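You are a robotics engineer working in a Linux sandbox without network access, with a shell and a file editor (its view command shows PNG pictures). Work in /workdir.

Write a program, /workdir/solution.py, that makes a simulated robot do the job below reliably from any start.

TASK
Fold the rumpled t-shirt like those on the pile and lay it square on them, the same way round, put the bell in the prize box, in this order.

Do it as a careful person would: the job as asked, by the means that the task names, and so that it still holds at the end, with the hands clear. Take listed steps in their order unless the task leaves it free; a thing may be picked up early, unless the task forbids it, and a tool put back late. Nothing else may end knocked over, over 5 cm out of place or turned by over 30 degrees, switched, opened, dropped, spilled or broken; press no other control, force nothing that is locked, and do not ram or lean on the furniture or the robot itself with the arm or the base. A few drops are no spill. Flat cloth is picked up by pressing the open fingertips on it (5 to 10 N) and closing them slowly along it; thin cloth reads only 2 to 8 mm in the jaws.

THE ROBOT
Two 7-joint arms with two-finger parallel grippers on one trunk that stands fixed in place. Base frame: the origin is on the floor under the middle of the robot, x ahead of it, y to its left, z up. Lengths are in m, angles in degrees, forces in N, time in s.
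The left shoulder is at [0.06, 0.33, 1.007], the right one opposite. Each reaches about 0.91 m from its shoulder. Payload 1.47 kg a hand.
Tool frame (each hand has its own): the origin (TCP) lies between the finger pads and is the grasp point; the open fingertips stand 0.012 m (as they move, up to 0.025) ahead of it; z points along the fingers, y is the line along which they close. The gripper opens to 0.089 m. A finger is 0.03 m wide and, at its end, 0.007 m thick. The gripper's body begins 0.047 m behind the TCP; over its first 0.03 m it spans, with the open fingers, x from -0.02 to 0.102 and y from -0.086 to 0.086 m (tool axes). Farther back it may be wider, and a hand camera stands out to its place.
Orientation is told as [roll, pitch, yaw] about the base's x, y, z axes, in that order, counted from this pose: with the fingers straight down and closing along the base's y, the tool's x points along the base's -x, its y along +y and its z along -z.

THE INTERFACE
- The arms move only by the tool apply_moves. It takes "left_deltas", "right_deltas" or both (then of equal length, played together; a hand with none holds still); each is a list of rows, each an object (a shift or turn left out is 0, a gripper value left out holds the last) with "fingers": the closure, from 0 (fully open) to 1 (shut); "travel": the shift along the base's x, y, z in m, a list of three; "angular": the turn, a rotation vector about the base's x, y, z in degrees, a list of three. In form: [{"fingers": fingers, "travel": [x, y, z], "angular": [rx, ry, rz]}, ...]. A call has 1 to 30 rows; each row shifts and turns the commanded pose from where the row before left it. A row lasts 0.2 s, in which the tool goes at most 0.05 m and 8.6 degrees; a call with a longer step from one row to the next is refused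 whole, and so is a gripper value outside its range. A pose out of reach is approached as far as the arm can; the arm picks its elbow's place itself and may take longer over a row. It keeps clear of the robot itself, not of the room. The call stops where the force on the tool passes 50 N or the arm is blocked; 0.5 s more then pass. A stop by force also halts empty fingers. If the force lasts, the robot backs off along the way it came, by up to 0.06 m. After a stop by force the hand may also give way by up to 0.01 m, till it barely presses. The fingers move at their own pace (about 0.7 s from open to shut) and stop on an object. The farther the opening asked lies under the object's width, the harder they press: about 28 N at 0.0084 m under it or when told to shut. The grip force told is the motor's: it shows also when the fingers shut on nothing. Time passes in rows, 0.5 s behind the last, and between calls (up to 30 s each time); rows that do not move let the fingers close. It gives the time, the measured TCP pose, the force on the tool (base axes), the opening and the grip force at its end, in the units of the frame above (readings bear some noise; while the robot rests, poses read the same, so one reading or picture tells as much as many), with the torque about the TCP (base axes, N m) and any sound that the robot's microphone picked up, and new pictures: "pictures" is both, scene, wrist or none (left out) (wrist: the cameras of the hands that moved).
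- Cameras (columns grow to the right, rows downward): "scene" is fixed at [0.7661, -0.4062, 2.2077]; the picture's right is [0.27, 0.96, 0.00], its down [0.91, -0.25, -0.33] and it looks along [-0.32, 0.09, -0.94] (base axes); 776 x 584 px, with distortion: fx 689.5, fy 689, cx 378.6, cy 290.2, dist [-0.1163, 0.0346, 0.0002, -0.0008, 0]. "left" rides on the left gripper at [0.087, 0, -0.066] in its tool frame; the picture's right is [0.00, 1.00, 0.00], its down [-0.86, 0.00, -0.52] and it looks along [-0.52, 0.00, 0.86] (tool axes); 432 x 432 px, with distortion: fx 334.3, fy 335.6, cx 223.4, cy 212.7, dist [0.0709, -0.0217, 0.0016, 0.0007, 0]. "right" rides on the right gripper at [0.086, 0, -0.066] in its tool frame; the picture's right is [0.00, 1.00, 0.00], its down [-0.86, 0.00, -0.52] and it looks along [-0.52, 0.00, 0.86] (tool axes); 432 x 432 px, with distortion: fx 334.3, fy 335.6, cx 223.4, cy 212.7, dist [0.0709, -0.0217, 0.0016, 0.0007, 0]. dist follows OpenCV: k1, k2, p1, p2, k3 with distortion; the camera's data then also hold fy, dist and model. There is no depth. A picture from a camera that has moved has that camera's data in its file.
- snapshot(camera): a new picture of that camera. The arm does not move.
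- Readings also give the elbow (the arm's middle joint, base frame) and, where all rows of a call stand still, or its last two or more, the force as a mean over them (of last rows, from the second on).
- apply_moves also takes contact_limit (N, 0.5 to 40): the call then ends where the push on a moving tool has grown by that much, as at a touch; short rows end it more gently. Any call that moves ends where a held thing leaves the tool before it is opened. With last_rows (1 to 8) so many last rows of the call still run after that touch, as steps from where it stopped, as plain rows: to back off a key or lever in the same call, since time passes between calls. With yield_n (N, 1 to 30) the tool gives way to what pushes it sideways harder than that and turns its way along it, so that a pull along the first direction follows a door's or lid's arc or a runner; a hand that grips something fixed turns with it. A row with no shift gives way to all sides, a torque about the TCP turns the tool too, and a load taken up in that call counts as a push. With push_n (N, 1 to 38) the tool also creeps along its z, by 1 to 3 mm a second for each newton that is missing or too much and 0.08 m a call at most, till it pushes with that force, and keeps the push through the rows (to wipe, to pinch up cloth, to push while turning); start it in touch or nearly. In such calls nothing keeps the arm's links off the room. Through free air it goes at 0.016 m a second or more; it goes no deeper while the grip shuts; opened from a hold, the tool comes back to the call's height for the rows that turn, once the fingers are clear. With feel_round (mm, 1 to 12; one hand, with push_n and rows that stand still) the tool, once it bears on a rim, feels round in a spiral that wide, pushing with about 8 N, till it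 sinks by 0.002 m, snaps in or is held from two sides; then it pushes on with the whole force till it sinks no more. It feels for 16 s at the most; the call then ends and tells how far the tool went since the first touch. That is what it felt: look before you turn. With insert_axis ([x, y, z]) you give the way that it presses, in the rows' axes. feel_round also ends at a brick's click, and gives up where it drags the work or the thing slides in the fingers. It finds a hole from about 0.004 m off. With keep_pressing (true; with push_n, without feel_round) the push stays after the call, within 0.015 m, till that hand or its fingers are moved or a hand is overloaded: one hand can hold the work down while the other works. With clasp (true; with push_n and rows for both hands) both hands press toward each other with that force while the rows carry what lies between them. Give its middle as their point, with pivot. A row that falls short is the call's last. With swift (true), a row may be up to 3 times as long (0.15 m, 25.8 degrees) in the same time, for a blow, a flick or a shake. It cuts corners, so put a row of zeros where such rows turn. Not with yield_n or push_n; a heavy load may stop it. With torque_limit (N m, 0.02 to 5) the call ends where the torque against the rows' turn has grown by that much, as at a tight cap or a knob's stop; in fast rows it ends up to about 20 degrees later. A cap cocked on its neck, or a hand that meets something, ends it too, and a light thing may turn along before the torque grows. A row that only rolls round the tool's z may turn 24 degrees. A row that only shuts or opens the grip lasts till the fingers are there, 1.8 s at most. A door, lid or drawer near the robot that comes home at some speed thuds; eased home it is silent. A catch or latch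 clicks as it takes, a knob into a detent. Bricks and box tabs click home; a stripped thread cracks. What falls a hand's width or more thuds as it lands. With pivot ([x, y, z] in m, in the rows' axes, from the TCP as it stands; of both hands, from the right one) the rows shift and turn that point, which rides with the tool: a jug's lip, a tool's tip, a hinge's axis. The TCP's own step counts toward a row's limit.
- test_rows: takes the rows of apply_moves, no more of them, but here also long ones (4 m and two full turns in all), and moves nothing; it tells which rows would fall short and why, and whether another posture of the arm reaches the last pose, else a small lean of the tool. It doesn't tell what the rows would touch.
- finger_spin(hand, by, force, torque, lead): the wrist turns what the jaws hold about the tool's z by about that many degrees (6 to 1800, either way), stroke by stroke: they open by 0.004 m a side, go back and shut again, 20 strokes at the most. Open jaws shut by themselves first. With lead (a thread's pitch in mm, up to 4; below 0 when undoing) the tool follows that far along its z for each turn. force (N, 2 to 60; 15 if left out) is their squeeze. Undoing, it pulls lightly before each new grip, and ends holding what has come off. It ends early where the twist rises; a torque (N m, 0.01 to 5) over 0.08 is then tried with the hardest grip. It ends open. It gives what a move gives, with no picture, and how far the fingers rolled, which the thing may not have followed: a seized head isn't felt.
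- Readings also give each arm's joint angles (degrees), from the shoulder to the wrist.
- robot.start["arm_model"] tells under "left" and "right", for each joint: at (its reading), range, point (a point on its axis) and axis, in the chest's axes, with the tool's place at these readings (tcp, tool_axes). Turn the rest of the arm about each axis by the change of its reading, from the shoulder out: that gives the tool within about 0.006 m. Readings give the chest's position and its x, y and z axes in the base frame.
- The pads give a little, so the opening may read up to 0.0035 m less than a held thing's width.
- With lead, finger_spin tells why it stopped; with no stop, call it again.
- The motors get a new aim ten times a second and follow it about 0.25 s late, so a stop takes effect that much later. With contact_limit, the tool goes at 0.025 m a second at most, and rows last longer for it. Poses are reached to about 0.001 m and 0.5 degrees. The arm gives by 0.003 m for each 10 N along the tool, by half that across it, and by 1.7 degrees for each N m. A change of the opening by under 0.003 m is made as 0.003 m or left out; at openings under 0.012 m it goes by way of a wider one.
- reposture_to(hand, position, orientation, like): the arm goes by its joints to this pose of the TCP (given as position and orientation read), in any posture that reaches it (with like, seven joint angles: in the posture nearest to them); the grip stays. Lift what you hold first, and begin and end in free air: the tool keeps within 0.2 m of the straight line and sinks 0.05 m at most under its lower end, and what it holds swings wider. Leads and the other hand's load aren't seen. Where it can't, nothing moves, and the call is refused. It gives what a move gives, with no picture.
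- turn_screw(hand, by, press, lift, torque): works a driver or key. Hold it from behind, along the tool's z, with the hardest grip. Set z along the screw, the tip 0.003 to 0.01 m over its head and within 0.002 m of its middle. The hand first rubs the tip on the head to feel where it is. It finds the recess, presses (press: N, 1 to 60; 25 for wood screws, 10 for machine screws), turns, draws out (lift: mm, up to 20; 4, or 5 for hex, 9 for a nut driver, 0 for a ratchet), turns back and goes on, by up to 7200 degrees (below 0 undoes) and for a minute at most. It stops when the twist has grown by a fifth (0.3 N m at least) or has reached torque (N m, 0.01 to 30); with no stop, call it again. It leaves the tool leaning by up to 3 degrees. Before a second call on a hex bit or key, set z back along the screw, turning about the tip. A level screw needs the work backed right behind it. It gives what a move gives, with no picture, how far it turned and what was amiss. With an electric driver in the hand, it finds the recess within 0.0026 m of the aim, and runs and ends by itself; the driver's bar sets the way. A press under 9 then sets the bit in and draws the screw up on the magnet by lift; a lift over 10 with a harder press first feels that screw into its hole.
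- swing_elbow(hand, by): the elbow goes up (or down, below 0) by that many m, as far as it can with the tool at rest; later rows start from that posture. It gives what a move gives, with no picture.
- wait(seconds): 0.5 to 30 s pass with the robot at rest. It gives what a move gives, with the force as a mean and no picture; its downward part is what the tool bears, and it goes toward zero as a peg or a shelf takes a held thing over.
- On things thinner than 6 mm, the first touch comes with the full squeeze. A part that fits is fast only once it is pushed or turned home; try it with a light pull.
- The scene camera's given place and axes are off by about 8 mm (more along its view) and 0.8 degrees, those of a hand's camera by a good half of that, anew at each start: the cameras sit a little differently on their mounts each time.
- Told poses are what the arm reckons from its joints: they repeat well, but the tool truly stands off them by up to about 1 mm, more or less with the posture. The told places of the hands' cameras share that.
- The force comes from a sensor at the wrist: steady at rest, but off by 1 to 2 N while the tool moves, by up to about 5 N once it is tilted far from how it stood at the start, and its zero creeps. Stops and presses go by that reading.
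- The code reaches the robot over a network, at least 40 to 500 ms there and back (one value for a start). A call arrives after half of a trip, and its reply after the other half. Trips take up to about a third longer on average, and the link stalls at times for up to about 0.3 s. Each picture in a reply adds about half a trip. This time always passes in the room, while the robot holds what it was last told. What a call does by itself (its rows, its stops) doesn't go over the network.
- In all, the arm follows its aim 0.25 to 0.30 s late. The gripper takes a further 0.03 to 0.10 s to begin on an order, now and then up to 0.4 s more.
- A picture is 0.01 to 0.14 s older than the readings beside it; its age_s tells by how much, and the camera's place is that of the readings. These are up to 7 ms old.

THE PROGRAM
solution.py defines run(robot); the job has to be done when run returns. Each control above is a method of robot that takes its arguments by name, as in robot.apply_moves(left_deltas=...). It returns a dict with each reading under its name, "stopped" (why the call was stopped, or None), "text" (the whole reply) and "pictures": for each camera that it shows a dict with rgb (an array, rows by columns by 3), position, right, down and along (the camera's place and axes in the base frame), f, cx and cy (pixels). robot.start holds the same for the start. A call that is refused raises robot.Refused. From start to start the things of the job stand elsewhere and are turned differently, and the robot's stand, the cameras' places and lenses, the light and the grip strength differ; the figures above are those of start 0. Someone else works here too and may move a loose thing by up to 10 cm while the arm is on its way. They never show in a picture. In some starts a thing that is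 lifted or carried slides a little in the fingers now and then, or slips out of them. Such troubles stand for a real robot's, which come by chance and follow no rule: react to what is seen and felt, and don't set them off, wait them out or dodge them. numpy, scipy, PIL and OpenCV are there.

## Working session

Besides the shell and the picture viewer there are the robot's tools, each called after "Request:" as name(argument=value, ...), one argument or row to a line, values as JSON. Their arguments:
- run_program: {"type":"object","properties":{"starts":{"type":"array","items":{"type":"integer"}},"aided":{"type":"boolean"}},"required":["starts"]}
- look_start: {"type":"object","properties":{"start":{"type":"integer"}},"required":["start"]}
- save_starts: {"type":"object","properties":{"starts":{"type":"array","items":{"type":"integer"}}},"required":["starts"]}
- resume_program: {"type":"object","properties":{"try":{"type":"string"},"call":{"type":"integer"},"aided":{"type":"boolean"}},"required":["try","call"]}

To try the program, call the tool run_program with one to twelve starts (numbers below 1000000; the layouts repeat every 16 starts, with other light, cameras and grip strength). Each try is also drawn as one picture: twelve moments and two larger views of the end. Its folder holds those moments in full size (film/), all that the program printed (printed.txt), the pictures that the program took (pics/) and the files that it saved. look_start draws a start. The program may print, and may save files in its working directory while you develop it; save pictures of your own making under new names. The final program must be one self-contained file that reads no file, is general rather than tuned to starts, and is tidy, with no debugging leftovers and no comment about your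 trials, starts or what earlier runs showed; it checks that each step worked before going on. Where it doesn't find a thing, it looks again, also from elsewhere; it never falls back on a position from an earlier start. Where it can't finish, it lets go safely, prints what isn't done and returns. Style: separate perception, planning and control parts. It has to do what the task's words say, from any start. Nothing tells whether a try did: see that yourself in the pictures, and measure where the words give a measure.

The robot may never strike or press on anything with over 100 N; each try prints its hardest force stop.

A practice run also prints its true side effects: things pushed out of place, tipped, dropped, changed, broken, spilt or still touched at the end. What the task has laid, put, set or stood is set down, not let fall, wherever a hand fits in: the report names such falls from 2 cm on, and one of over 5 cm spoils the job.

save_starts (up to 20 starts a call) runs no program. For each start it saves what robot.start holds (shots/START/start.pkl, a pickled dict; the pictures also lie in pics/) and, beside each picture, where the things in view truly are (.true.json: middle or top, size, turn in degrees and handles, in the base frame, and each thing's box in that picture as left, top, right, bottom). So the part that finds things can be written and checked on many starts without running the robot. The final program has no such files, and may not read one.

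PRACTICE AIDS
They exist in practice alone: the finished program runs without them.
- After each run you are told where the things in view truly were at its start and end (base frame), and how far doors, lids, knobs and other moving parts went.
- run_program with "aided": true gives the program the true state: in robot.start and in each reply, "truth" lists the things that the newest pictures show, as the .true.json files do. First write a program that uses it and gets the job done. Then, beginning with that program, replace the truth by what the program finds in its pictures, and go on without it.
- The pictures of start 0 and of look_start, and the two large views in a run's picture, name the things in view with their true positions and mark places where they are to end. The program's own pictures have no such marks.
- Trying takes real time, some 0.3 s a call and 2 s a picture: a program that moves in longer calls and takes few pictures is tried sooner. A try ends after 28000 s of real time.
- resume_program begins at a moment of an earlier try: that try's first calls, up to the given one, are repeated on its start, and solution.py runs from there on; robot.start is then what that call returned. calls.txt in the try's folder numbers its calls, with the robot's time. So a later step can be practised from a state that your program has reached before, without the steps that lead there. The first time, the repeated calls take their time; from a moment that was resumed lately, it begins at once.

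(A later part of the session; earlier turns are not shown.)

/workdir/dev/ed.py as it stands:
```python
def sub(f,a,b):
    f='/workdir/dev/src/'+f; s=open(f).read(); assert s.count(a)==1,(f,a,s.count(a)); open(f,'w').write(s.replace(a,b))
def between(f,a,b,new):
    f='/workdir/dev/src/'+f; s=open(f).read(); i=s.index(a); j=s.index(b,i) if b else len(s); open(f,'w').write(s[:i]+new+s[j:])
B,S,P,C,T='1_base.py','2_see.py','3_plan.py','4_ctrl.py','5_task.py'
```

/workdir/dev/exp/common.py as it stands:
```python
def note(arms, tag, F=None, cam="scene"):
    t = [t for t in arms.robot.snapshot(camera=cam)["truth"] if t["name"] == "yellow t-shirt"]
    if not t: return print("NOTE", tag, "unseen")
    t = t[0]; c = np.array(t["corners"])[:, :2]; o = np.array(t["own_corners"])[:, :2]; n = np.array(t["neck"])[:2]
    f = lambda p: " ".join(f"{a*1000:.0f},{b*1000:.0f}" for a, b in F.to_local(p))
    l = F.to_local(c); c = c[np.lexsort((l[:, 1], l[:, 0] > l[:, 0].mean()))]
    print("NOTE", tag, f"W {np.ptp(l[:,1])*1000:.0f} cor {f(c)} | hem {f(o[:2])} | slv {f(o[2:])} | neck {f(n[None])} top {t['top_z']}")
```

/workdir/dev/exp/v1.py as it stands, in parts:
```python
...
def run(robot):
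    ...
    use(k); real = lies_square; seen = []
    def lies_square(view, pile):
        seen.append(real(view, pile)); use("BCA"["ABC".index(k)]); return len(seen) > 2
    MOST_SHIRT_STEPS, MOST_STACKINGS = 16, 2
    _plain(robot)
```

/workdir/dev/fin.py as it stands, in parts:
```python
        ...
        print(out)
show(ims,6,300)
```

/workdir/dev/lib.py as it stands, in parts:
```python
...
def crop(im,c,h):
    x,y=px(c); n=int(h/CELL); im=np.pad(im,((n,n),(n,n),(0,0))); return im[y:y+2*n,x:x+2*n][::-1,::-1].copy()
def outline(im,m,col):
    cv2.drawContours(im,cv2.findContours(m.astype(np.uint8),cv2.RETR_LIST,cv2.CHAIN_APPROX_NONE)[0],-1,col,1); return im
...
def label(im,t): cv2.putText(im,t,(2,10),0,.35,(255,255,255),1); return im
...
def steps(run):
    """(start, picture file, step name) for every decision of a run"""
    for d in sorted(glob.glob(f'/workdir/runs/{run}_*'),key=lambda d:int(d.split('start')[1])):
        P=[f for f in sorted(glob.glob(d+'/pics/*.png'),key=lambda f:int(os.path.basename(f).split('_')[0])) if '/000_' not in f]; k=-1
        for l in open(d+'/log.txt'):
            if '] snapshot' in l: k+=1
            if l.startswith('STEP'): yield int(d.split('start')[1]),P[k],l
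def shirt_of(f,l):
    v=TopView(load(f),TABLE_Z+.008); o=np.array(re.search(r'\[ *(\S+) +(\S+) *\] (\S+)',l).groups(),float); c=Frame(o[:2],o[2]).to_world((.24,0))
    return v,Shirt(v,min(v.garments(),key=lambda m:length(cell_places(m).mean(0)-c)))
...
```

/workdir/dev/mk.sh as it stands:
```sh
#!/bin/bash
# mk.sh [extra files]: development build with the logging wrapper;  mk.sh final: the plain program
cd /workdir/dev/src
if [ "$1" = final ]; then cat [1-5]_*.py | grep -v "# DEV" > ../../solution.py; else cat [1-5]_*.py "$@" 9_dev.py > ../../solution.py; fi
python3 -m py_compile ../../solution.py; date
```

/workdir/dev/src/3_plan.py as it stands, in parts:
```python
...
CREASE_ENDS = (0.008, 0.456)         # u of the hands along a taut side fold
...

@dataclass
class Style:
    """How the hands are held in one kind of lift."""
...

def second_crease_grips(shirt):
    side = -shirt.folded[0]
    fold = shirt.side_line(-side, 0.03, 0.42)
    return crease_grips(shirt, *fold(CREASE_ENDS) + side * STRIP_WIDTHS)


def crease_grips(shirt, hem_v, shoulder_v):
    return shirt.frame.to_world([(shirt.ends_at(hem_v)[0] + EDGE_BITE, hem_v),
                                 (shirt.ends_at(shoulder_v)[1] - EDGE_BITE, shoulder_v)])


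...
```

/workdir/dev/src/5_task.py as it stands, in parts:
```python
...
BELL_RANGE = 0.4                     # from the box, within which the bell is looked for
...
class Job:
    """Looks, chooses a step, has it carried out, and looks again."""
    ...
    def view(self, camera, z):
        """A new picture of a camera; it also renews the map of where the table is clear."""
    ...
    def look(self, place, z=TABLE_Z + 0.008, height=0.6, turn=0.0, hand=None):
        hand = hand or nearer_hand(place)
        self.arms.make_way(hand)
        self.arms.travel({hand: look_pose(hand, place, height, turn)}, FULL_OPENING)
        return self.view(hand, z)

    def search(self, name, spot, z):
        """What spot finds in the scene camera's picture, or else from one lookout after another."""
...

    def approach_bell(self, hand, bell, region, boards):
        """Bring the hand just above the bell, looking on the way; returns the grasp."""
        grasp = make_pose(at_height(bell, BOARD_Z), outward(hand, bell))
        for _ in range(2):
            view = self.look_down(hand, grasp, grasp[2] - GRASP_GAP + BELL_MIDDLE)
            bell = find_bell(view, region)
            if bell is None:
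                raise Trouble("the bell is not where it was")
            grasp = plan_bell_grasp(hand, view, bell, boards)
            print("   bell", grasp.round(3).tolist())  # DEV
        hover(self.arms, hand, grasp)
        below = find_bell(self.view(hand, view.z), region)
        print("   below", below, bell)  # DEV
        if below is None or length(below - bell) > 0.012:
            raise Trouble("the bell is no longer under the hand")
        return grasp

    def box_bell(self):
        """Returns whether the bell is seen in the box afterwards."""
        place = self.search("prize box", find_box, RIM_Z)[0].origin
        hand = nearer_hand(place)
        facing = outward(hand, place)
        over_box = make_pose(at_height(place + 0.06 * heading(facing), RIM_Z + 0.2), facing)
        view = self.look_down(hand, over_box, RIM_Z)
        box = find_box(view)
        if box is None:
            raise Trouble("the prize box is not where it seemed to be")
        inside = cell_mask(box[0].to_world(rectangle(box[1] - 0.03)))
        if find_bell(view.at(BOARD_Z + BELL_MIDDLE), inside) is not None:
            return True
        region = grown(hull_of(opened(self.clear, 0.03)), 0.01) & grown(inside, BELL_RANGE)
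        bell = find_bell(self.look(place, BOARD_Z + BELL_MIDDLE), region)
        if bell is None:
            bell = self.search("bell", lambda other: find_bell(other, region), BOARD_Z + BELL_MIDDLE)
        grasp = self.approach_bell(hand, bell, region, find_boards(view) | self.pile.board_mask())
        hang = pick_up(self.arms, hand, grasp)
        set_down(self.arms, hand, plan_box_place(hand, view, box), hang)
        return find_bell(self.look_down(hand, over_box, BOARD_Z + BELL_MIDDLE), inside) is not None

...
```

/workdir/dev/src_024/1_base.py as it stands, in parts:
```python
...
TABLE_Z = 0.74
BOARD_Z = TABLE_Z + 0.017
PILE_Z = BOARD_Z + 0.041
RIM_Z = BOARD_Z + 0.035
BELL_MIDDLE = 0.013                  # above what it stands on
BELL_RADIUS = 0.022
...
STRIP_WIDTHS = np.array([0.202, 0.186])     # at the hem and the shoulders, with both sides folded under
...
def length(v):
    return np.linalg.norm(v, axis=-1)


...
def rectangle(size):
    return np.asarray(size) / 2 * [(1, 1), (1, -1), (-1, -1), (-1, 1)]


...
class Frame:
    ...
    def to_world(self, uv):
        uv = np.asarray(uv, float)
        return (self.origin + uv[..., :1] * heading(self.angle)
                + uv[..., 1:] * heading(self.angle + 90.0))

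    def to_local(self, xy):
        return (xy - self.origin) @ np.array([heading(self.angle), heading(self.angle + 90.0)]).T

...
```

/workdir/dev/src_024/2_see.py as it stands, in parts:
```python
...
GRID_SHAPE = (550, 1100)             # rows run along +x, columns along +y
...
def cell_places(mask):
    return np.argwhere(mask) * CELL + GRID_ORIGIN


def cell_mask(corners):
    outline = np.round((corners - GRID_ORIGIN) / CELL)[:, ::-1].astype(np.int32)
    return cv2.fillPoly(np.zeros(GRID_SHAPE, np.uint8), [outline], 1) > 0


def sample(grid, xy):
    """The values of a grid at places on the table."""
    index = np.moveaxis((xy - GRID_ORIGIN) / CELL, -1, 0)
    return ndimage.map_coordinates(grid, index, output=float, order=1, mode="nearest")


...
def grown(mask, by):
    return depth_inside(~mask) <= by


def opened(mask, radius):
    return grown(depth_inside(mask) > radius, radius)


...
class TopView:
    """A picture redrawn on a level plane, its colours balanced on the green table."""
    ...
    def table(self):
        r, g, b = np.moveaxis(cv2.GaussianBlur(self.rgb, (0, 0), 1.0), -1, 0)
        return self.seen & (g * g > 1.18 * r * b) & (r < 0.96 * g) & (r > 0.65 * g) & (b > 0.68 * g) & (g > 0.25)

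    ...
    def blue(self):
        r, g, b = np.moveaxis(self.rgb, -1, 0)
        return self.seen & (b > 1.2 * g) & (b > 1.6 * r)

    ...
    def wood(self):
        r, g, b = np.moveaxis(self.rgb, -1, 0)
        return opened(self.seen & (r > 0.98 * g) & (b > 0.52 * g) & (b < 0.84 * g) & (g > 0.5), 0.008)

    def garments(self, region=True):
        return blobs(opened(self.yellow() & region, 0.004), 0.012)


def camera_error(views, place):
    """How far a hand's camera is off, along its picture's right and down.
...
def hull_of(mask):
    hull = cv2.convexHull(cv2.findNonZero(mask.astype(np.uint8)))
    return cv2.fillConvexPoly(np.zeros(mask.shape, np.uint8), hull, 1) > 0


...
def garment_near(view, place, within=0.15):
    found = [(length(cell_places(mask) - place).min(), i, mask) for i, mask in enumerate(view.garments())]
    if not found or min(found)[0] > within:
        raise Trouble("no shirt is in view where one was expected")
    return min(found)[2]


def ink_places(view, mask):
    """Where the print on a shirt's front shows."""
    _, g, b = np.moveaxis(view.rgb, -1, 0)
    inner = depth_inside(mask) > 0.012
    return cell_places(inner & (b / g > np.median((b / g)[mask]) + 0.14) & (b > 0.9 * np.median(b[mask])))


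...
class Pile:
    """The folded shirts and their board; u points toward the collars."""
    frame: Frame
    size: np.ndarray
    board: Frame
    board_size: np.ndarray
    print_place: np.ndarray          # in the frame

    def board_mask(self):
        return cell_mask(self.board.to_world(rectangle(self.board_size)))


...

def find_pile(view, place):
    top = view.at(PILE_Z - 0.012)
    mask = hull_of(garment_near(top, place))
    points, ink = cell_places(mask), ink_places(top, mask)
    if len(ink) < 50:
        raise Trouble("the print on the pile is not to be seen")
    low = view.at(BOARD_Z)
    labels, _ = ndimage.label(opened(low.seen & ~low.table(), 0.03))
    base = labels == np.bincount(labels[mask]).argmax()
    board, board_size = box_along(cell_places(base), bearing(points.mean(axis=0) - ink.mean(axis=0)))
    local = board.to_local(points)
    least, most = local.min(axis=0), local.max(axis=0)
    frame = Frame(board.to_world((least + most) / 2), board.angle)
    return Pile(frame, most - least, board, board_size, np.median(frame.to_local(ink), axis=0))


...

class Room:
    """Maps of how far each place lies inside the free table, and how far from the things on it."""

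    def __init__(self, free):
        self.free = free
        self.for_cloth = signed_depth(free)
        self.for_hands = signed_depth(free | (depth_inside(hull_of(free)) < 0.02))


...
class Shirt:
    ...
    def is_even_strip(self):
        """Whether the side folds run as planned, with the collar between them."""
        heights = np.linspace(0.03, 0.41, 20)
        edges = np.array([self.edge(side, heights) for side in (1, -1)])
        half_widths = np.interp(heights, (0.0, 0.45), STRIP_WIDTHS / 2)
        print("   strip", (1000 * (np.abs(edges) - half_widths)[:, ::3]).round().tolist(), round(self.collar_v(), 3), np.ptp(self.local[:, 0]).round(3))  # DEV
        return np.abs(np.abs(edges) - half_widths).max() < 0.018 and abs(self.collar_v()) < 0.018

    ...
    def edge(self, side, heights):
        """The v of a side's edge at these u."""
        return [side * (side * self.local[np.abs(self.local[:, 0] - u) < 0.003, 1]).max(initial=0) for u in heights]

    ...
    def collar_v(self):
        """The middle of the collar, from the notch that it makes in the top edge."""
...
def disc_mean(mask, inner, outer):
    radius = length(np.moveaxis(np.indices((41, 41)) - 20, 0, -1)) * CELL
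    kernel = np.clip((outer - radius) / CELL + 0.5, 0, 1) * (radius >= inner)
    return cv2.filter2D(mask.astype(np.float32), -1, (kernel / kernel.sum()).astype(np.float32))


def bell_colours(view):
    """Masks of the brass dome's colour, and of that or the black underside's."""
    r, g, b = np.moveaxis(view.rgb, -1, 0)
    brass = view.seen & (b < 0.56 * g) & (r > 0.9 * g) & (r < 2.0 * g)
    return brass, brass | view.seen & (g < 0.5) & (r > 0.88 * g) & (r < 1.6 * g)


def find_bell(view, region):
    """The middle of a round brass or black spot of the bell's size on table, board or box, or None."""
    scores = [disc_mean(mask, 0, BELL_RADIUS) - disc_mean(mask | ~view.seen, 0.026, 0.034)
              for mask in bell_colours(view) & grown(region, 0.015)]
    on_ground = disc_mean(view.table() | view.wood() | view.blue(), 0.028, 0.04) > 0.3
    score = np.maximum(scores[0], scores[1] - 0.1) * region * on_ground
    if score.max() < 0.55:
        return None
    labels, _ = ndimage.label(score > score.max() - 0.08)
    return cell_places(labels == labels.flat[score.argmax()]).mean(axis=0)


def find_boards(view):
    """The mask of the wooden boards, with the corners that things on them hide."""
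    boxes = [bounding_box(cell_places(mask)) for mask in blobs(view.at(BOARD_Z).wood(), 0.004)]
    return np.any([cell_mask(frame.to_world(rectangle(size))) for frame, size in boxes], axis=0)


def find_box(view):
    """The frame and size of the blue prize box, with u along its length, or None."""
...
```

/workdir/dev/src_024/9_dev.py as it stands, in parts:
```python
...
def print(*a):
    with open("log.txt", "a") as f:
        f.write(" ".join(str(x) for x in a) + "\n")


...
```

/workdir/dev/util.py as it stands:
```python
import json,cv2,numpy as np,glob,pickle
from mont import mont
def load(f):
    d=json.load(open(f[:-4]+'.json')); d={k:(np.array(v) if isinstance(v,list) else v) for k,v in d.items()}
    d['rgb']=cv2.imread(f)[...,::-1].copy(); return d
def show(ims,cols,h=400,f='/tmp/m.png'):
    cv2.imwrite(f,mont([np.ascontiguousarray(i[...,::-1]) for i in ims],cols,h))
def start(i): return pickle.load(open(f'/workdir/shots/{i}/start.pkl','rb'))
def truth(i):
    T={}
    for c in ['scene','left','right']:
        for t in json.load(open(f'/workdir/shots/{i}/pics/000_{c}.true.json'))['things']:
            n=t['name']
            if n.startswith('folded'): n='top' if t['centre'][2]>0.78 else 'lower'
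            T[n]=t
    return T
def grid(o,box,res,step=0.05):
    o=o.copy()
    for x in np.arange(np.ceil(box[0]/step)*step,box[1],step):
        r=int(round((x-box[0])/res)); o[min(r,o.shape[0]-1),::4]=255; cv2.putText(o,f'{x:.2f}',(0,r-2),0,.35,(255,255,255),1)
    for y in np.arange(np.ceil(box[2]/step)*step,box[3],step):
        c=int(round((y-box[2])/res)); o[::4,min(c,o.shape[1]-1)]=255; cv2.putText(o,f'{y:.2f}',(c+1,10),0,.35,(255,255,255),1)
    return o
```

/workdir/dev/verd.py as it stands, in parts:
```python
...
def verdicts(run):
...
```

```bash
cd /workdir/dev; cp -r src src_025; python3 - <<'E'
exec(open('ed.py').read())
sub(S,"    print_place: np.ndarray          # in the frame\n","    print_top: float                 # its u\n")
sub(S,"np.median(frame.to_local(ink), axis=0))","print_place(frame.to_local(ink))[0])")
sub(S,'''@dataclass
class Pile:''','''def print_place(ink):
    """The u of the print's upper edge and the v of its middle."""
    least, most = np.percentile(ink, (3, 97), axis=0)
    return np.array([most[0], (least[1] + most[1]) / 2])


@dataclass
class Pile:''')
sub(S,'''    local = board.to_local(points)
    least, most = local.min(axis=0), local.max(axis=0)
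''','''    least, most = extent(board, mask)
''')
sub(S,'''def find_pile(view, place):''','''def extent(frame, mask):
    """The least and the greatest (u, v) of a mask."""
    local = frame.to_local(cell_places(mask))
    return np.array([local.min(axis=0), local.max(axis=0)])


def find_pile(view, place):''')
between(S,"def lies_square","class Room",'''def lies_square(view, pile):
    """Whether the pile has kept its size and edges, with nothing sticking out and a print in its place on top."""
    mask = garment_near(view, pile.frame.origin)
    bulk, ink = opened(mask, 0.025), pile.frame.to_local(ink_places(view, mask))
    if not bulk.any() or len(ink) < 150:
        return False
    reach, bulk_reach = (np.abs(extent(pile.frame, each)) for each in (mask, bulk))
    beyond = reach - pile.size / 2
    print_off = np.abs(print_place(ink) - (pile.print_top, 0.0))
    print("VERDICT beyond", (beyond * 1000).round().astype(int).tolist(), "out", round((reach - bulk_reach).max() * 1000), "ink", len(ink), (print_off * 1000).round())  # DEV
    return (beyond.max() < 0.022 and beyond.sum(axis=0).max() < 0.026 and (reach - bulk_reach).max() < 0.015
            and print_off.max() < 0.025)


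''')
sub(S,'''        """Whether the side folds run as planned, with the collar between them."""''','''        """Whether the side folds run as planned, with the collar between them.

        The tip of a sleeve may show beside them: it swings inward when the strip is lifted.
        """''')
sub(S,"edges = np.array([self.edge(side, heights) for side in (1, -1)])","edges = ndimage.median_filter([self.edge(side, heights) for side in (1, -1)], (1, 5), mode=\"nearest\")")
sub(S,'''    def garments(self, region=True):''','''    def ground(self):
        """What the bell may stand on."""
        return self.table() | self.wood() | self.blue()

    def garments(self, region=True):''')
between(S,"def bell_colours","def find_boards",'''def bell_colours(view):
    """Masks of the brass dome's colour: alone, with the underside's black, and with its grey in a glare."""
    r, g, b = np.moveaxis(view.rgb, -1, 0)
    brass = (b < 0.56 * g) & (r > 0.9 * g) & (r < 2.0 * g)
    neutral = (r > 0.88 * g) & (r < 1.6 * g)
    return view.seen & [brass, brass | neutral & (g < 0.5), brass | neutral & (g < 0.85)]


def find_bell(view, region):
    """The middle of a round brass or black spot of the bell's size on table, board or box, or None."""
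    scores = [disc_mean(mask, 0, BELL_RADIUS) - disc_mean(mask | ~view.seen, 0.026, 0.034) - doubt
              for mask, doubt in zip(bell_colours(view) & grown(region, 0.015), (0.0, 0.1, 0.15))]
    score = np.max(scores, axis=0) * region * (disc_mean(view.ground(), 0.028, 0.04) > 0.3)
    if score.max() < 0.55:
        return None
    labels, _ = ndimage.label(score > score.max() - 0.08)
    return cell_places(labels == labels.flat[score.argmax()]).mean(axis=0)


def bell_is_still_at(view, place):
    return sample(disc_mean(view.ground(), 0, BELL_RADIUS), place[None])[0] < 0.33


''')
sub(T,'''        below = find_bell(self.view(hand, view.z), region)
        print("   below", below, bell)  # DEV
        if below is None or length(below - bell) > 0.012:
''','''        if not bell_is_still_at(self.view(hand, view.z), bell):
''')
sub(P,'''    return crease_grips(shirt, *fold(CREASE_ENDS) + side * STRIP_WIDTHS)
''','''    hem_v, shoulder_v = fold(CREASE_ENDS) + side * STRIP_WIDTHS
    return crease_grips(shirt, hem_v, (shoulder_v + shirt.collar_v() + side * STRIP_WIDTHS[1] / 2) / 2)
''')
sub(P,'''def second_crease_grips(shirt):
''','''def second_crease_grips(shirt):
    """Where to pinch for the other side fold, going by the first one and by the collar."""
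''')
E
cat > /tmp/b3.py <<'E'
exec(open('/workdir/dev/lib.py').read())
import collections
res=collections.defaultdict(list)
for run in ('022','024','025'):
    for d in sorted(glob.glob(f'/workdir/runs/{run}_*'),key=lambda d:int(d.split('start')[1])):
        P=[f for f in sorted(glob.glob(d+'/pics/*.png'),key=lambda f:int(os.path.basename(f).split('_')[0])) if '/000_' not in f]; k=-1; n=d.split('start')[1]
        L=open(d+'/log.txt').read().split('\n'); last=''; on=False; cnt=0; out=[]
        J=Job.__new__(Job); J.camera_errors={}; J.clear=np.zeros(GRID_SHAPE,bool)
        class A: pass
        J.arms=A()
        def feed(f,z):
            J.arms.picture=lambda c:load(f); return J.view(f.split('_')[-1][:-4],z)
        for f in P[:6]: feed(f,TABLE_Z+.01)
        box=find_box(TopView(load(P[0]),RIM_Z,False))
        if box is None: print(n,'nobox'); continue
        inside=cell_mask(box[0].to_world(rectangle(box[1]-.03)))
        for l in L:
            if '] snapshot' in l:
                k+=1
                if on and cnt<7:
                    cnt+=1; v=feed(P[k],BOARD_Z+.008); region=grown(hull_of(opened(J.clear,.03)),.01)&grown(inside,BELL_RANGE)
                    b=find_bell(v,region); out.append(l[-5]+('-' if b is None else f'{b[0]*100:.0f},{b[1]*100:.0f}'))
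            elif 'box_bell' in l: on=True
        print(n,' '.join(out))
E
python3 /tmp/b3.py; sed -n 1,30p plantest.py
```

```text
32 r30,-52 s29,-52 r30,-51 r30,-51 r31,-74 s30,-77
34 r30,-49 s30,-49 r30,-48 r31,-48 r37,-67 s36,-69
35 r24,-31 s22,-31 r24,-30 r24,-30 r32,-41 s30,-43
36 r27,3 s26,4 r27,3 r27,3 r31,-10 s30,-10
37 r28,-42 s30,-40 r28,-42 r28,-41 s34,-45 r31,-47 s34,-45
39 r52,-29 s50,-29 r51,-28 r51,-28 s50,-29 r51,-29 s50,-29
40 r33,-41 s33,-41 r32,-40 r33,-40 s34,-42 r34,-42 s34,-42
42 r39,-20 s37,-21 r38,-19 r38,-19 r42,-31 s40,-33
44 r40,-12 s39,-12 r40,-11 r40,-12 r37,-28 s36,-28
45 r34,-31 s31,-32 r34,-30 r34,-31 r42,-44 s41,-47
46 r34,-24 s34,-24 r34,-23 r33,-23 r42,-37 s43,-38
47 r27,-17 s39,-5 r- r- s38,-5 r27,-16 s39,-5
48 r30,-52 r30,-52 r30,-51 r30,-51 r30,-51 r30,-75 s22,-89
49 r38,-21 r38,-21 r38,-21 r38,-21 r38,-21 r37,-37 s37,-37
50 r31,-50 r31,-49 r31,-49 r31,-49 r31,-49 r37,-69 s37,-68
52 r29,4 r29,4 r29,4 r29,4 r28,3 r32,-10 s30,-11
54 r30,-50 r30,-50 r30,-49 r30,-49 r30,-49 r32,-61 s32,-62
55 r45,-25 r45,-25 r45,-26 r45,-26 r45,-26 r41,-41 s42,-42
57 r28,-20 r29,-20 r28,-19 r28,-19 r27,-20 s27,-21 r28,-20
58 r38,-20 r38,-20 r38,-20 r38,-20 r37,-20 r41,-32 s42,-31
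59 r31,-19 r32,-19 r31,-19 r31,-19 r31,-19 r31,-35 s31,-36
61 r34,-31 r34,-31 r34,-31 r34,-31 r34,-31 r42,-45 s42,-47
62 r34,-22 r34,-22 r33,-22 r34,-22 r34,-22 r43,-36 s43,-39
63 r- r39,-6 r39,-5 r- s41,-5 r49,-34 r39,-6
64 r29,-53 r29,-53 r30,-52 r30,-52 r30,-52 r30,-75 s29,-77
65 r38,-21 r39,-21 r38,-21 r38,-21 r38,-21 r37,-38 s40,-38
66 r30,-49 r30,-48 r30,-49 r30,-48 r30,-48 r35,-68 s37,-68
68 r28,4 r28,4 r28,3 r28,3 r28,3 r31,-11 s32,-10
70 r31,-49 r31,-49 r30,-49 r30,-49 r30,-49 r33,-61 s34,-63
71 r45,-25 r45,-26 r45,-26 r45,-26 r45,-26 r41,-41 s41,-42
73 r27,-19 r27,-19 r27,-20 r27,-19 r27,-19 r31,-34 s31,-34
74 r38,-19 r38,-19 r37,-20 r38,-20 r37,-20 r41,-32 s44,-34
75 r31,-19 r- s32,-20 r31,-19 r31,-19 r31,-19 r31,-35
77 r34,-31 r34,-31 r34,-30 r34,-30 r34,-31 r42,-45 s41,-45
78 r34,-24 r34,-23 r34,-23 r34,-23 r34,-23 r43,-37 s43,-37
79 r- r- s37,-8 r39,-5 r39,-5 r39,-5 s37,-8
exec(open('/workdir/dev/lib.py').read())
import time,copy
LAY={0:(.554,-.728,2),1:(.6,-.35,0),2:(.607,-.656,1),3:(.548,-.402,3),4:(.554,-.111,6),5:(.545,-.489,4),6:(.555,-.64,2),7:(.656,-.419,-1),8:(.6,-.55,0),9:(.555,-.314,5),10:(.647,-.306,3),11:(.547,-.365,4),12:(.601,-.248,0),13:(.646,-.409,4),14:(.651,-.323,3),15:(.604,-.245,1)}
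LAY.update({20:(.656,-.11,4),21:(.605,-.11,0),22:(.555,-.04,2),23:(.605,-.04,4),24:(.656,-.18,0),25:(.555,-.18,3),26:(.656,-.8,3),27:(.656,-.6,6),28:(.706,-.4,3),29:(.505,-.4,3)})
def fmt(H): return ' | '.join(h[0]+' '+' '.join(f'({t[k,0]:.2f},{t[k,1]:.2f};{t[k,3]:.0f},{t[k,4]:.0f},{t[k,5]:.0f})' for k in (0,len(t)-3,-1)) for h,t in sorted(H.tracks.items()))+f' c={H.cost:.2f}'
v=TopView(load('/workdir/runs/006_start3/pics/052_left.png'),TABLE_Z+.008); S=Shirt(v,v.garments()[0]); S0=S.frame
ims=[]; ALL={}
for i in map(int,sys.argv[2:] or LAY):
    x,y,a=LAY[i]; xf=x-.335
    B=Frame(np.array([x,y]),a); P=Pile(Frame(B.origin-[.006,.003],a),np.array([.238,.212]),B,np.array([.255,.243]),np.zeros(2))
    free=cell_mask(np.array([(xf,-1.1),(xf,y+.92),(xf+.8,y+.92),(xf+.8,-1.1)]))&~cell_mask(B.to_world(rectangle(P.board_size)))&~cell_mask(np.array([(xf,y-.1),(xf,y+.24),(xf+.17,y+.2),(xf+.17,y-.1)]))
    room=Room(free); t=time.time()
    def put(fr):
        T=copy.copy(S); T.frame=fr; T.points=fr.to_world(S.local); T.ink=fr.to_world(S0.to_local(S.ink)); T.hem=fr.to_world(S0.to_local(S.hem)); return T
    def ends(H): return H.tracks['left'][-1,:2],H.tracks['right'][-1,:2]
    def crease(T):
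        [plan_first_crease(T,sd,P,room) for sd in (1,-1)]; sd=min((1,-1),key=lambda k:DEBUG[k]['total']); DEBUG.update(DEBUG[sd])
        return f"th{wrap(T.frame.angle):.0f} sd{sd} {DEBUG['total']:.1f} ->{wrap(DEBUG['site'].angle):.0f} {np.round(DEBUG['costs'],1)}"
    H1=plan_by_one_end(np.array([x+.13,y+.75]),room); tr,=H1.tracks.values(); e=tr[-1,:2]; d=unit(e-tr[-2,:2])
    class Z: bite=staticmethod(lambda p,s:p)
    H2=plan_by_two_ends(Z,[e,e-.45*d],room); l,r=ends(H2); F=Frame((l+r)/2,bearing(r-l)+90)
    T=put(Frame(F.to_world((-.35,0)),F.angle)); T.ink=T.ink[:0] if "d" in sys.argv[1] else T.ink
    H3=plan_by_hem(T,room); l,r=ends(H3); T=put(Frame((l+r)/2,bearing(r-l)+90*np.sign(T.frame.to_local(H3.tracks['left'][0,:2])[1])*(1 if len(T.ink) else -1))); t1=time.time()-t
    out=crease(T); HS=[H1,H2,H3]
    if 'u' in sys.argv[1]:
        T=put(Frame(F.to_world((-.35,0)),F.angle)); H3=plan_by_hem(T,room); l,r=ends(H3); T=put(Frame((l+r)/2,bearing(r-l)+90)); out+=f' || {H3.cost:.1f} '+crease(T)
    print(i,LAY[i][:2],'slid',DEBUG['slid'][1].round(2),f'dir{bearing(d):.0f},{F.angle:.0f}',np.array([H.cost for H in HS]).round(1),out,round(t1),round(time.time()-t))
    ALL[i]=[H.tracks for H in (*HS,*DEBUG['holds'])]
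    if 'v' in sys.argv[1]:
        for H in (HS[2],*DEBUG['holds']): print(why(H))
```

```bash
cd /workdir/dev; python3 - <<'E'
s=open('/tmp/b3.py').read()
s=s.replace("        L=open","        if n not in ('47','63','75','79','48'): continue\n        L=open").replace("import collections","import collections; ims=[]")
s=s.replace("            elif 'box_bell'","""                    if b is None or n=='48' and b[1]<-.8 or n=='47' and b[0]<.3:
                        im=img(v); outline(im,region,(255,255,0)); outline(im,bell_colours(v)[2],(255,0,0)); b is None or dot(im,b,(0,255,255),14); ims.append(label(crop(im,box[0].origin+[0,.13*(n!='48')],.25),n))
            elif 'box_bell'""")+"\nshow(ims,6,300)"
exec(s)
E
```

```text
47 r27,-17 s39,-5 r- r- s38,-5 r27,-16 s39,-5
48 r30,-52 r30,-52 r30,-51 r30,-51 r30,-51 r30,-75 s22,-89
63 r- r39,-6 r39,-5 r- s41,-5 r49,-34 r39,-6
75 r31,-19 r- s32,-20 r31,-19 r31,-19 r31,-19 r31,-35
79 r- r- s37,-8 r39,-5 r39,-5 r39,-5 s37,-8
```

View /tmp/m.png

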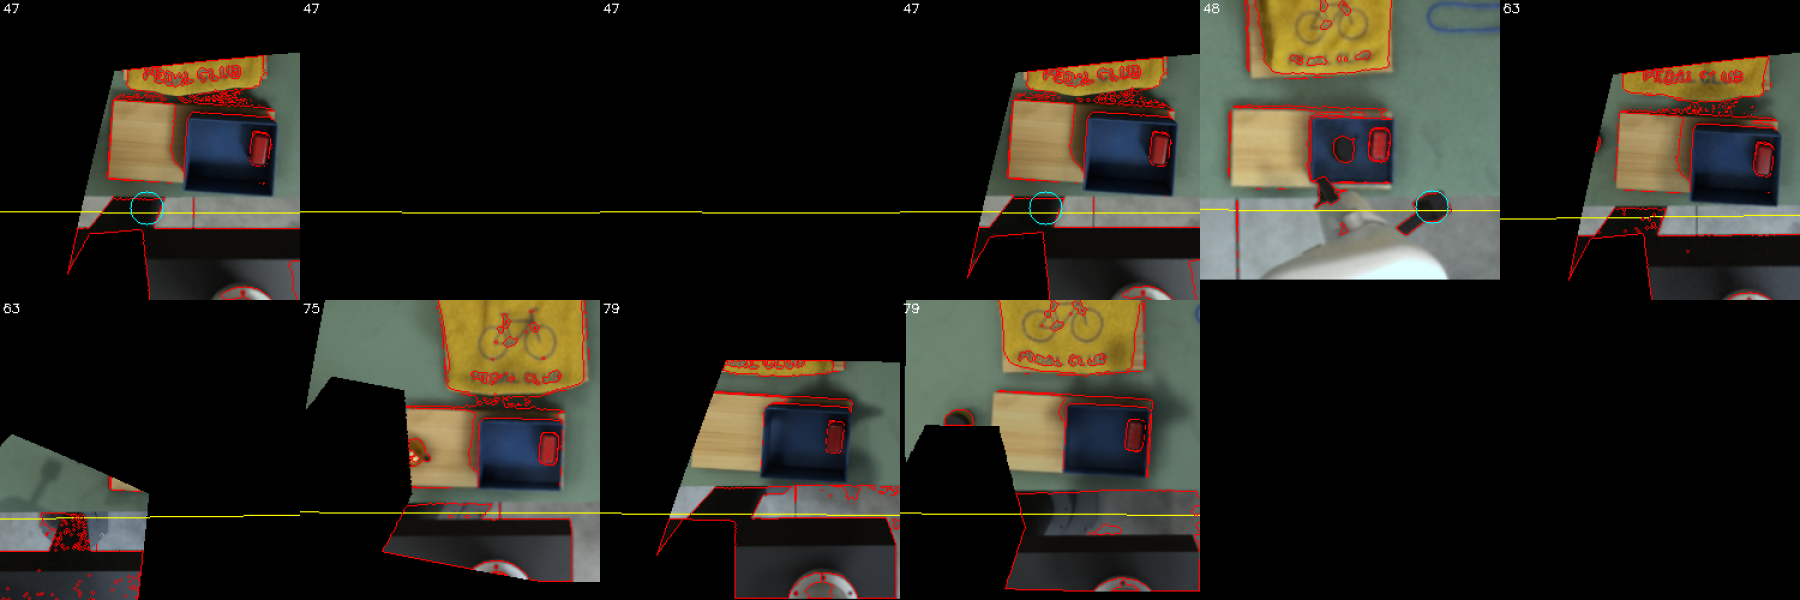

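```bash
cd /workdir/dev; python3 - <<'E'
exec(open('ed.py').read())
between(S,"def find_bell","    if score.max() < 0.55",'''def find_bell(view, region):
    """The middle of a round spot of the bell's size and colours, or None.

    Parts of the robot are dark too, so a dark spot counts for less the less ground surrounds it.
    """
    ground = disc_mean(view.ground(), 0.028, 0.04)
    scores = [disc_mean(mask, 0, BELL_RADIUS) - disc_mean(mask | ~view.seen, 0.026, 0.034) - doubt * (1.15 - ground)
              for mask, doubt in zip(bell_colours(view) & grown(region, 0.015), (0.0, 0.35, 0.45))]
    score = np.max(scores, axis=0) * (region & (ground > 0.3))
''')
between(T,"        bell = find_bell(self.look(place, BOARD_Z + BELL_MIDDLE), region)","        grasp = self.approach_bell",'''        bell = self.locate_bell(place, region)
''')
sub(T,"    def approach_bell(",'''    def locate_bell(self, place, region):
        """Look round a place with the hand turned this way and that, since its fingers hide some of it."""
        for turn in (0, 40, -40):
            bell = find_bell(self.look(place, BOARD_Z + BELL_MIDDLE, turn=turn), region)
            if bell is not None:
                return bell
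        return self.search("bell", lambda view: find_bell(view, region), BOARD_Z + BELL_MIDDLE)

    def approach_bell(''')
E
python3 /tmp/b3.py | grep -n "\-,\|r- \|s-\|^4[78]\|^63\|^32\|^64"; cat > /tmp/v.py <<'E'
__name__='x'
exec(open('/workdir/dev/verd.py').read())
for run in ('022','024','025'):
    for n,(f0,p0),flat,st,f,(F,size) in verdicts(run):
        P0=find_pile(TopView(load(f0),TABLE_Z),p0[0].origin)
        d=os.path.dirname(f); vs=[TopView(load(x),TABLE_Z+.008) for x in sorted(glob.glob(d+'/*right.png'))[1:3]]
        v=TopView(load(f),PILE_Z+.012,True,camera_error(vs,p0[0].origin))
        print(n,end=' '); r=lies_square(v,replace(P0,frame=F,size=size))
        if not r: print('   FAIL')
for n,f,l in steps('025'):
    if n in (65,66) and '(1, -1)' in l and 'match 0.9' in l: print(n,shirt_of(f,l)[1].is_even_strip())
E
python3 /tmp/v.py
```

```text
1:32 r30,-52 s29,-52 r30,-51 r30,-51 r31,-74 s30,-77
12:47 r- s39,-5 r- r- s39,-5 r- s39,-5
13:48 r30,-52 r30,-52 r30,-51 r30,-51 r30,-51 r30,-75 s32,-75
24:63 r- r39,-6 r39,-5 r- s41,-5 r49,-34 r39,-6
25:64 r29,-53 r29,-52 r30,-52 r30,-52 r30,-52 r30,-75 s29,-77
33:75 r31,-19 r- s32,-20 r31,-19 r31,-19 r31,-19 r31,-35
36:79 r- r- s37,-8 r39,-5 r39,-5 r39,-5 s37,-8
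32 VERDICT beyond [[3, 2], [7, 2]] out 6 ink 1342 [8. 9.]
35 VERDICT beyond [[7, 12], [4, 1]] out 4 ink 1275 [6. 4.]
37 VERDICT beyond [[6, 6], [8, 3]] out 6 ink 995 [ 9. 13.]
40 VERDICT beyond [[2, 24], [4, 8]] out 6 ink 1310 [5. 2.]
   FAIL
42 VERDICT beyond [[7, 3], [3, 5]] out 3 ink 992 [ 2. 11.]
44 VERDICT beyond [[4, 6], [8, -2]] out 4 ink 1320 [20.  5.]
45 VERDICT beyond [[9, -2], [0, 4]] out 2 ink 1268 [1. 9.]
47 VERDICT beyond [[15, -1], [3, 1]] out 8 ink 1255 [5. 4.]
48 VERDICT beyond [[4, 9], [7, -5]] out 5 ink 1098 [8. 7.]
49 VERDICT beyond [[5, 9], [7, 15]] out 6 ink 1326 [5. 0.]
50 VERDICT beyond [[6, 1], [13, 11]] out 6 ink 1338 [10.  3.]
52 VERDICT beyond [[7, -5], [13, 5]] out 6 ink 1411 [14.  6.]
54 VERDICT beyond [[6, 9], [9, 5]] out 6 ink 1292 [11.  0.]
55 VERDICT beyond [[4, 5], [8, -5]] out 6 ink 1285 [7. 6.]
57 VERDICT beyond [[8, -5], [8, -2]] out 6 ink 1246 [12.  5.]
58 VERDICT beyond [[4, 3], [4, 8]] out 6 ink 1371 [5. 4.]
59 VERDICT beyond [[7, -6], [6, 1]] out 7 ink 1077 [3. 0.]
61 VERDICT beyond [[4, 12], [2, 0]] out 6 ink 1287 [3. 2.]
62 VERDICT beyond [[9, 9], [8, 3]] out 6 ink 1317 [ 4. 12.]
63 VERDICT beyond [[6, 5], [13, 2]] out 6 ink 1444 [17.  2.]
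64 VERDICT beyond [[5, 13], [6, 10]] out 8 ink 1347 [4. 5.]
65 VERDICT beyond [[2, 6], [4, 6]] out 4 ink 1230 [2. 6.]
65 VERDICT beyond [[6, 12], [6, 10]] out 4 ink 1362 [6. 8.]
68 VERDICT beyond [[9, 12], [11, 7]] out 7 ink 1352 [2. 6.]
68 VERDICT beyond [[13, 0], [2, 10]] out 5 ink 1051 [ 1. 16.]
70 VERDICT beyond [[2, 10], [9, 4]] out 6 ink 679 [3. 6.]
71 VERDICT beyond [[6, 12], [12, 6]] out 6 ink 1368 [9. 7.]
71 VERDICT beyond [[6, 7], [8, 3]] out 6 ink 1365 [ 3. 16.]
73 VERDICT beyond [[5, 6], [6, 3]] out 5 ink 1142 [3. 1.]
73 VERDICT beyond [[3, 20], [7, 3]] out 6 ink 1429 [6. 2.]
74 VERDICT beyond [[6, -3], [9, 6]] out 6 ink 1458 [6. 9.]
74 VERDICT beyond [[3, 13], [7, 9]] out 8 ink 1455 [6. 3.]
75 VERDICT beyond [[13, 10], [3, 10]] out 6 ink 1283 [2. 2.]
75 VERDICT beyond [[7, 4], [3, 9]] out 4 ink 1335 [0. 3.]
77 VERDICT beyond [[3, 16], [3, 11]] out 8 ink 1287 [0. 0.]
   FAIL
77 VERDICT beyond [[2, 13], [6, 10]] out 8 ink 1308 [4. 5.]
78 VERDICT beyond [[6, 20], [2, 2]] out 6 ink 1351 [3. 4.]
78 VERDICT beyond [[7, 3], [-1, -1]] out 4 ink 1403 [3. 3.]
79 VERDICT beyond [[5, 22], [10, 8]] out 6 ink 1214 [4. 1.]
   FAIL
79 VERDICT beyond [[4, 13], [9, 4]] out 2 ink 951 [4. 7.]
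   strip [[6.0, 1.0, -2.0, -3.0, -4.0, -3.0, -4.0], [7.0, 4.0, -3.0, -4.0, -6.0, -7.0, -12.0]] -0.001 0.483
65 True
   strip [[12.0, 6.0, 2.0, 0.0, -1.0, -1.0, -1.0], [-3.0, -1.0, 0.0, 1.0, 1.0, 1.0, -1.0]] -0.002 0.482
65 True
   strip [[7.0, 4.0, 2.0, -0.0, -1.0, -0.0, 1.0], [-3.0, -2.0, -1.0, 0.0, -1.0, 11.0, -1.0]] 0.002 0.494
66 True
```

```bash
cd /workdir/dev; cat > drift.py <<'E'
exec(open('/workdir/dev/lib.py').read())
for run in sys.argv[1:]:
  for d in sorted(glob.glob(f'/workdir/runs/{run}_*'),key=lambda d:int(d.split('start')[1])):
    a=b=None; bell=False
    for l in open(d+'/log.txt'):
        if 'TRUTH' in l:
            t=eval(l[l.index('{'):])
            if bell and b is None: b=t
        if l.startswith('VERDICT'): a=t
        if 'box_bell' in l: bell=True
    if not a: continue
    P=lambda t:np.array(t['own_corners']+[t['neck']])
    f=lambda p,q:(np.abs((P(p)-P(q))-(P(p)-P(q)).mean(0)*[1,1,0]).max()*1000).round()
    print(d.split('start')[1],f(a,b),(np.abs(P(b)-P(t)).max()*1000).round(),a['top_z'],t['top_z'],end=' | ')
E
python3 drift.py 024 025; echo; grep TRUTH ../runs/024_start58/log.txt | tail -1; ./mk.sh; python3 fake.py 2>&1 | tail -5
```

```text
48 1.0 0.0 0.837 0.837 | 49 1.0 0.0 0.836 0.836 | 50 1.0 0.0 0.839 0.839 | 52 0.0 0.0 0.834 0.834 | 54 1.0 0.0 0.837 0.837 | 55 1.0 0.0 0.839 0.839 | 57 0.0 0.0 0.843 0.843 | 58 1.0 0.0 0.836 0.836 | 59 1.0 0.0 0.841 0.841 | 61 1.0 0.0 0.835 0.835 | 62 1.0 0.0 0.837 0.837 | 63 0.0 0.0 0.831 0.831 | 64 204.0 0.0 0.836 0.768 | 65 1.0 0.0 0.837 0.837 | 68 0.0 0.0 0.843 0.843 | 70 279.0 0.0 0.841 0.768 | 71 1.0 0.0 0.837 0.837 | 73 0.0 0.0 0.829 0.829 | 74 1.0 0.0 0.836 0.836 | 75 1.0 0.0 0.835 0.835 | 77 1.0 0.0 0.841 0.84 | 78 1.0 0.0 0.833 0.833 | 79 0.0 0.0 0.836 0.836 | 
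      TRUTH {'corners': [[0.522, -0.212, 0.816], [0.532, -0.399, 0.828], [0.758, -0.391, 0.806], [0.745, -0.183, 0.802]], 'top_z': 0.836, 'own_corners': [[0.755, -0.21, 0.816], [0.76, -0.36, 0.807], [0.683, -0.283, 0.808], [0.683, -0.318, 0.811]], 'lies_open': 0.29, 'neck': [0.752, -0.308, 0.808]}
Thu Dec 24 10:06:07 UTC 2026
   bell [0.25, -0.299, 0.744, -6.298, 0.0, 0.0]
   bell [0.245, -0.3, 0.744, -1.074, 0.0, 0.0]
Trying again: the bell is not between the fingers.
Not done: the bell is not in the prize box.
sim time 318.20000000000005
```

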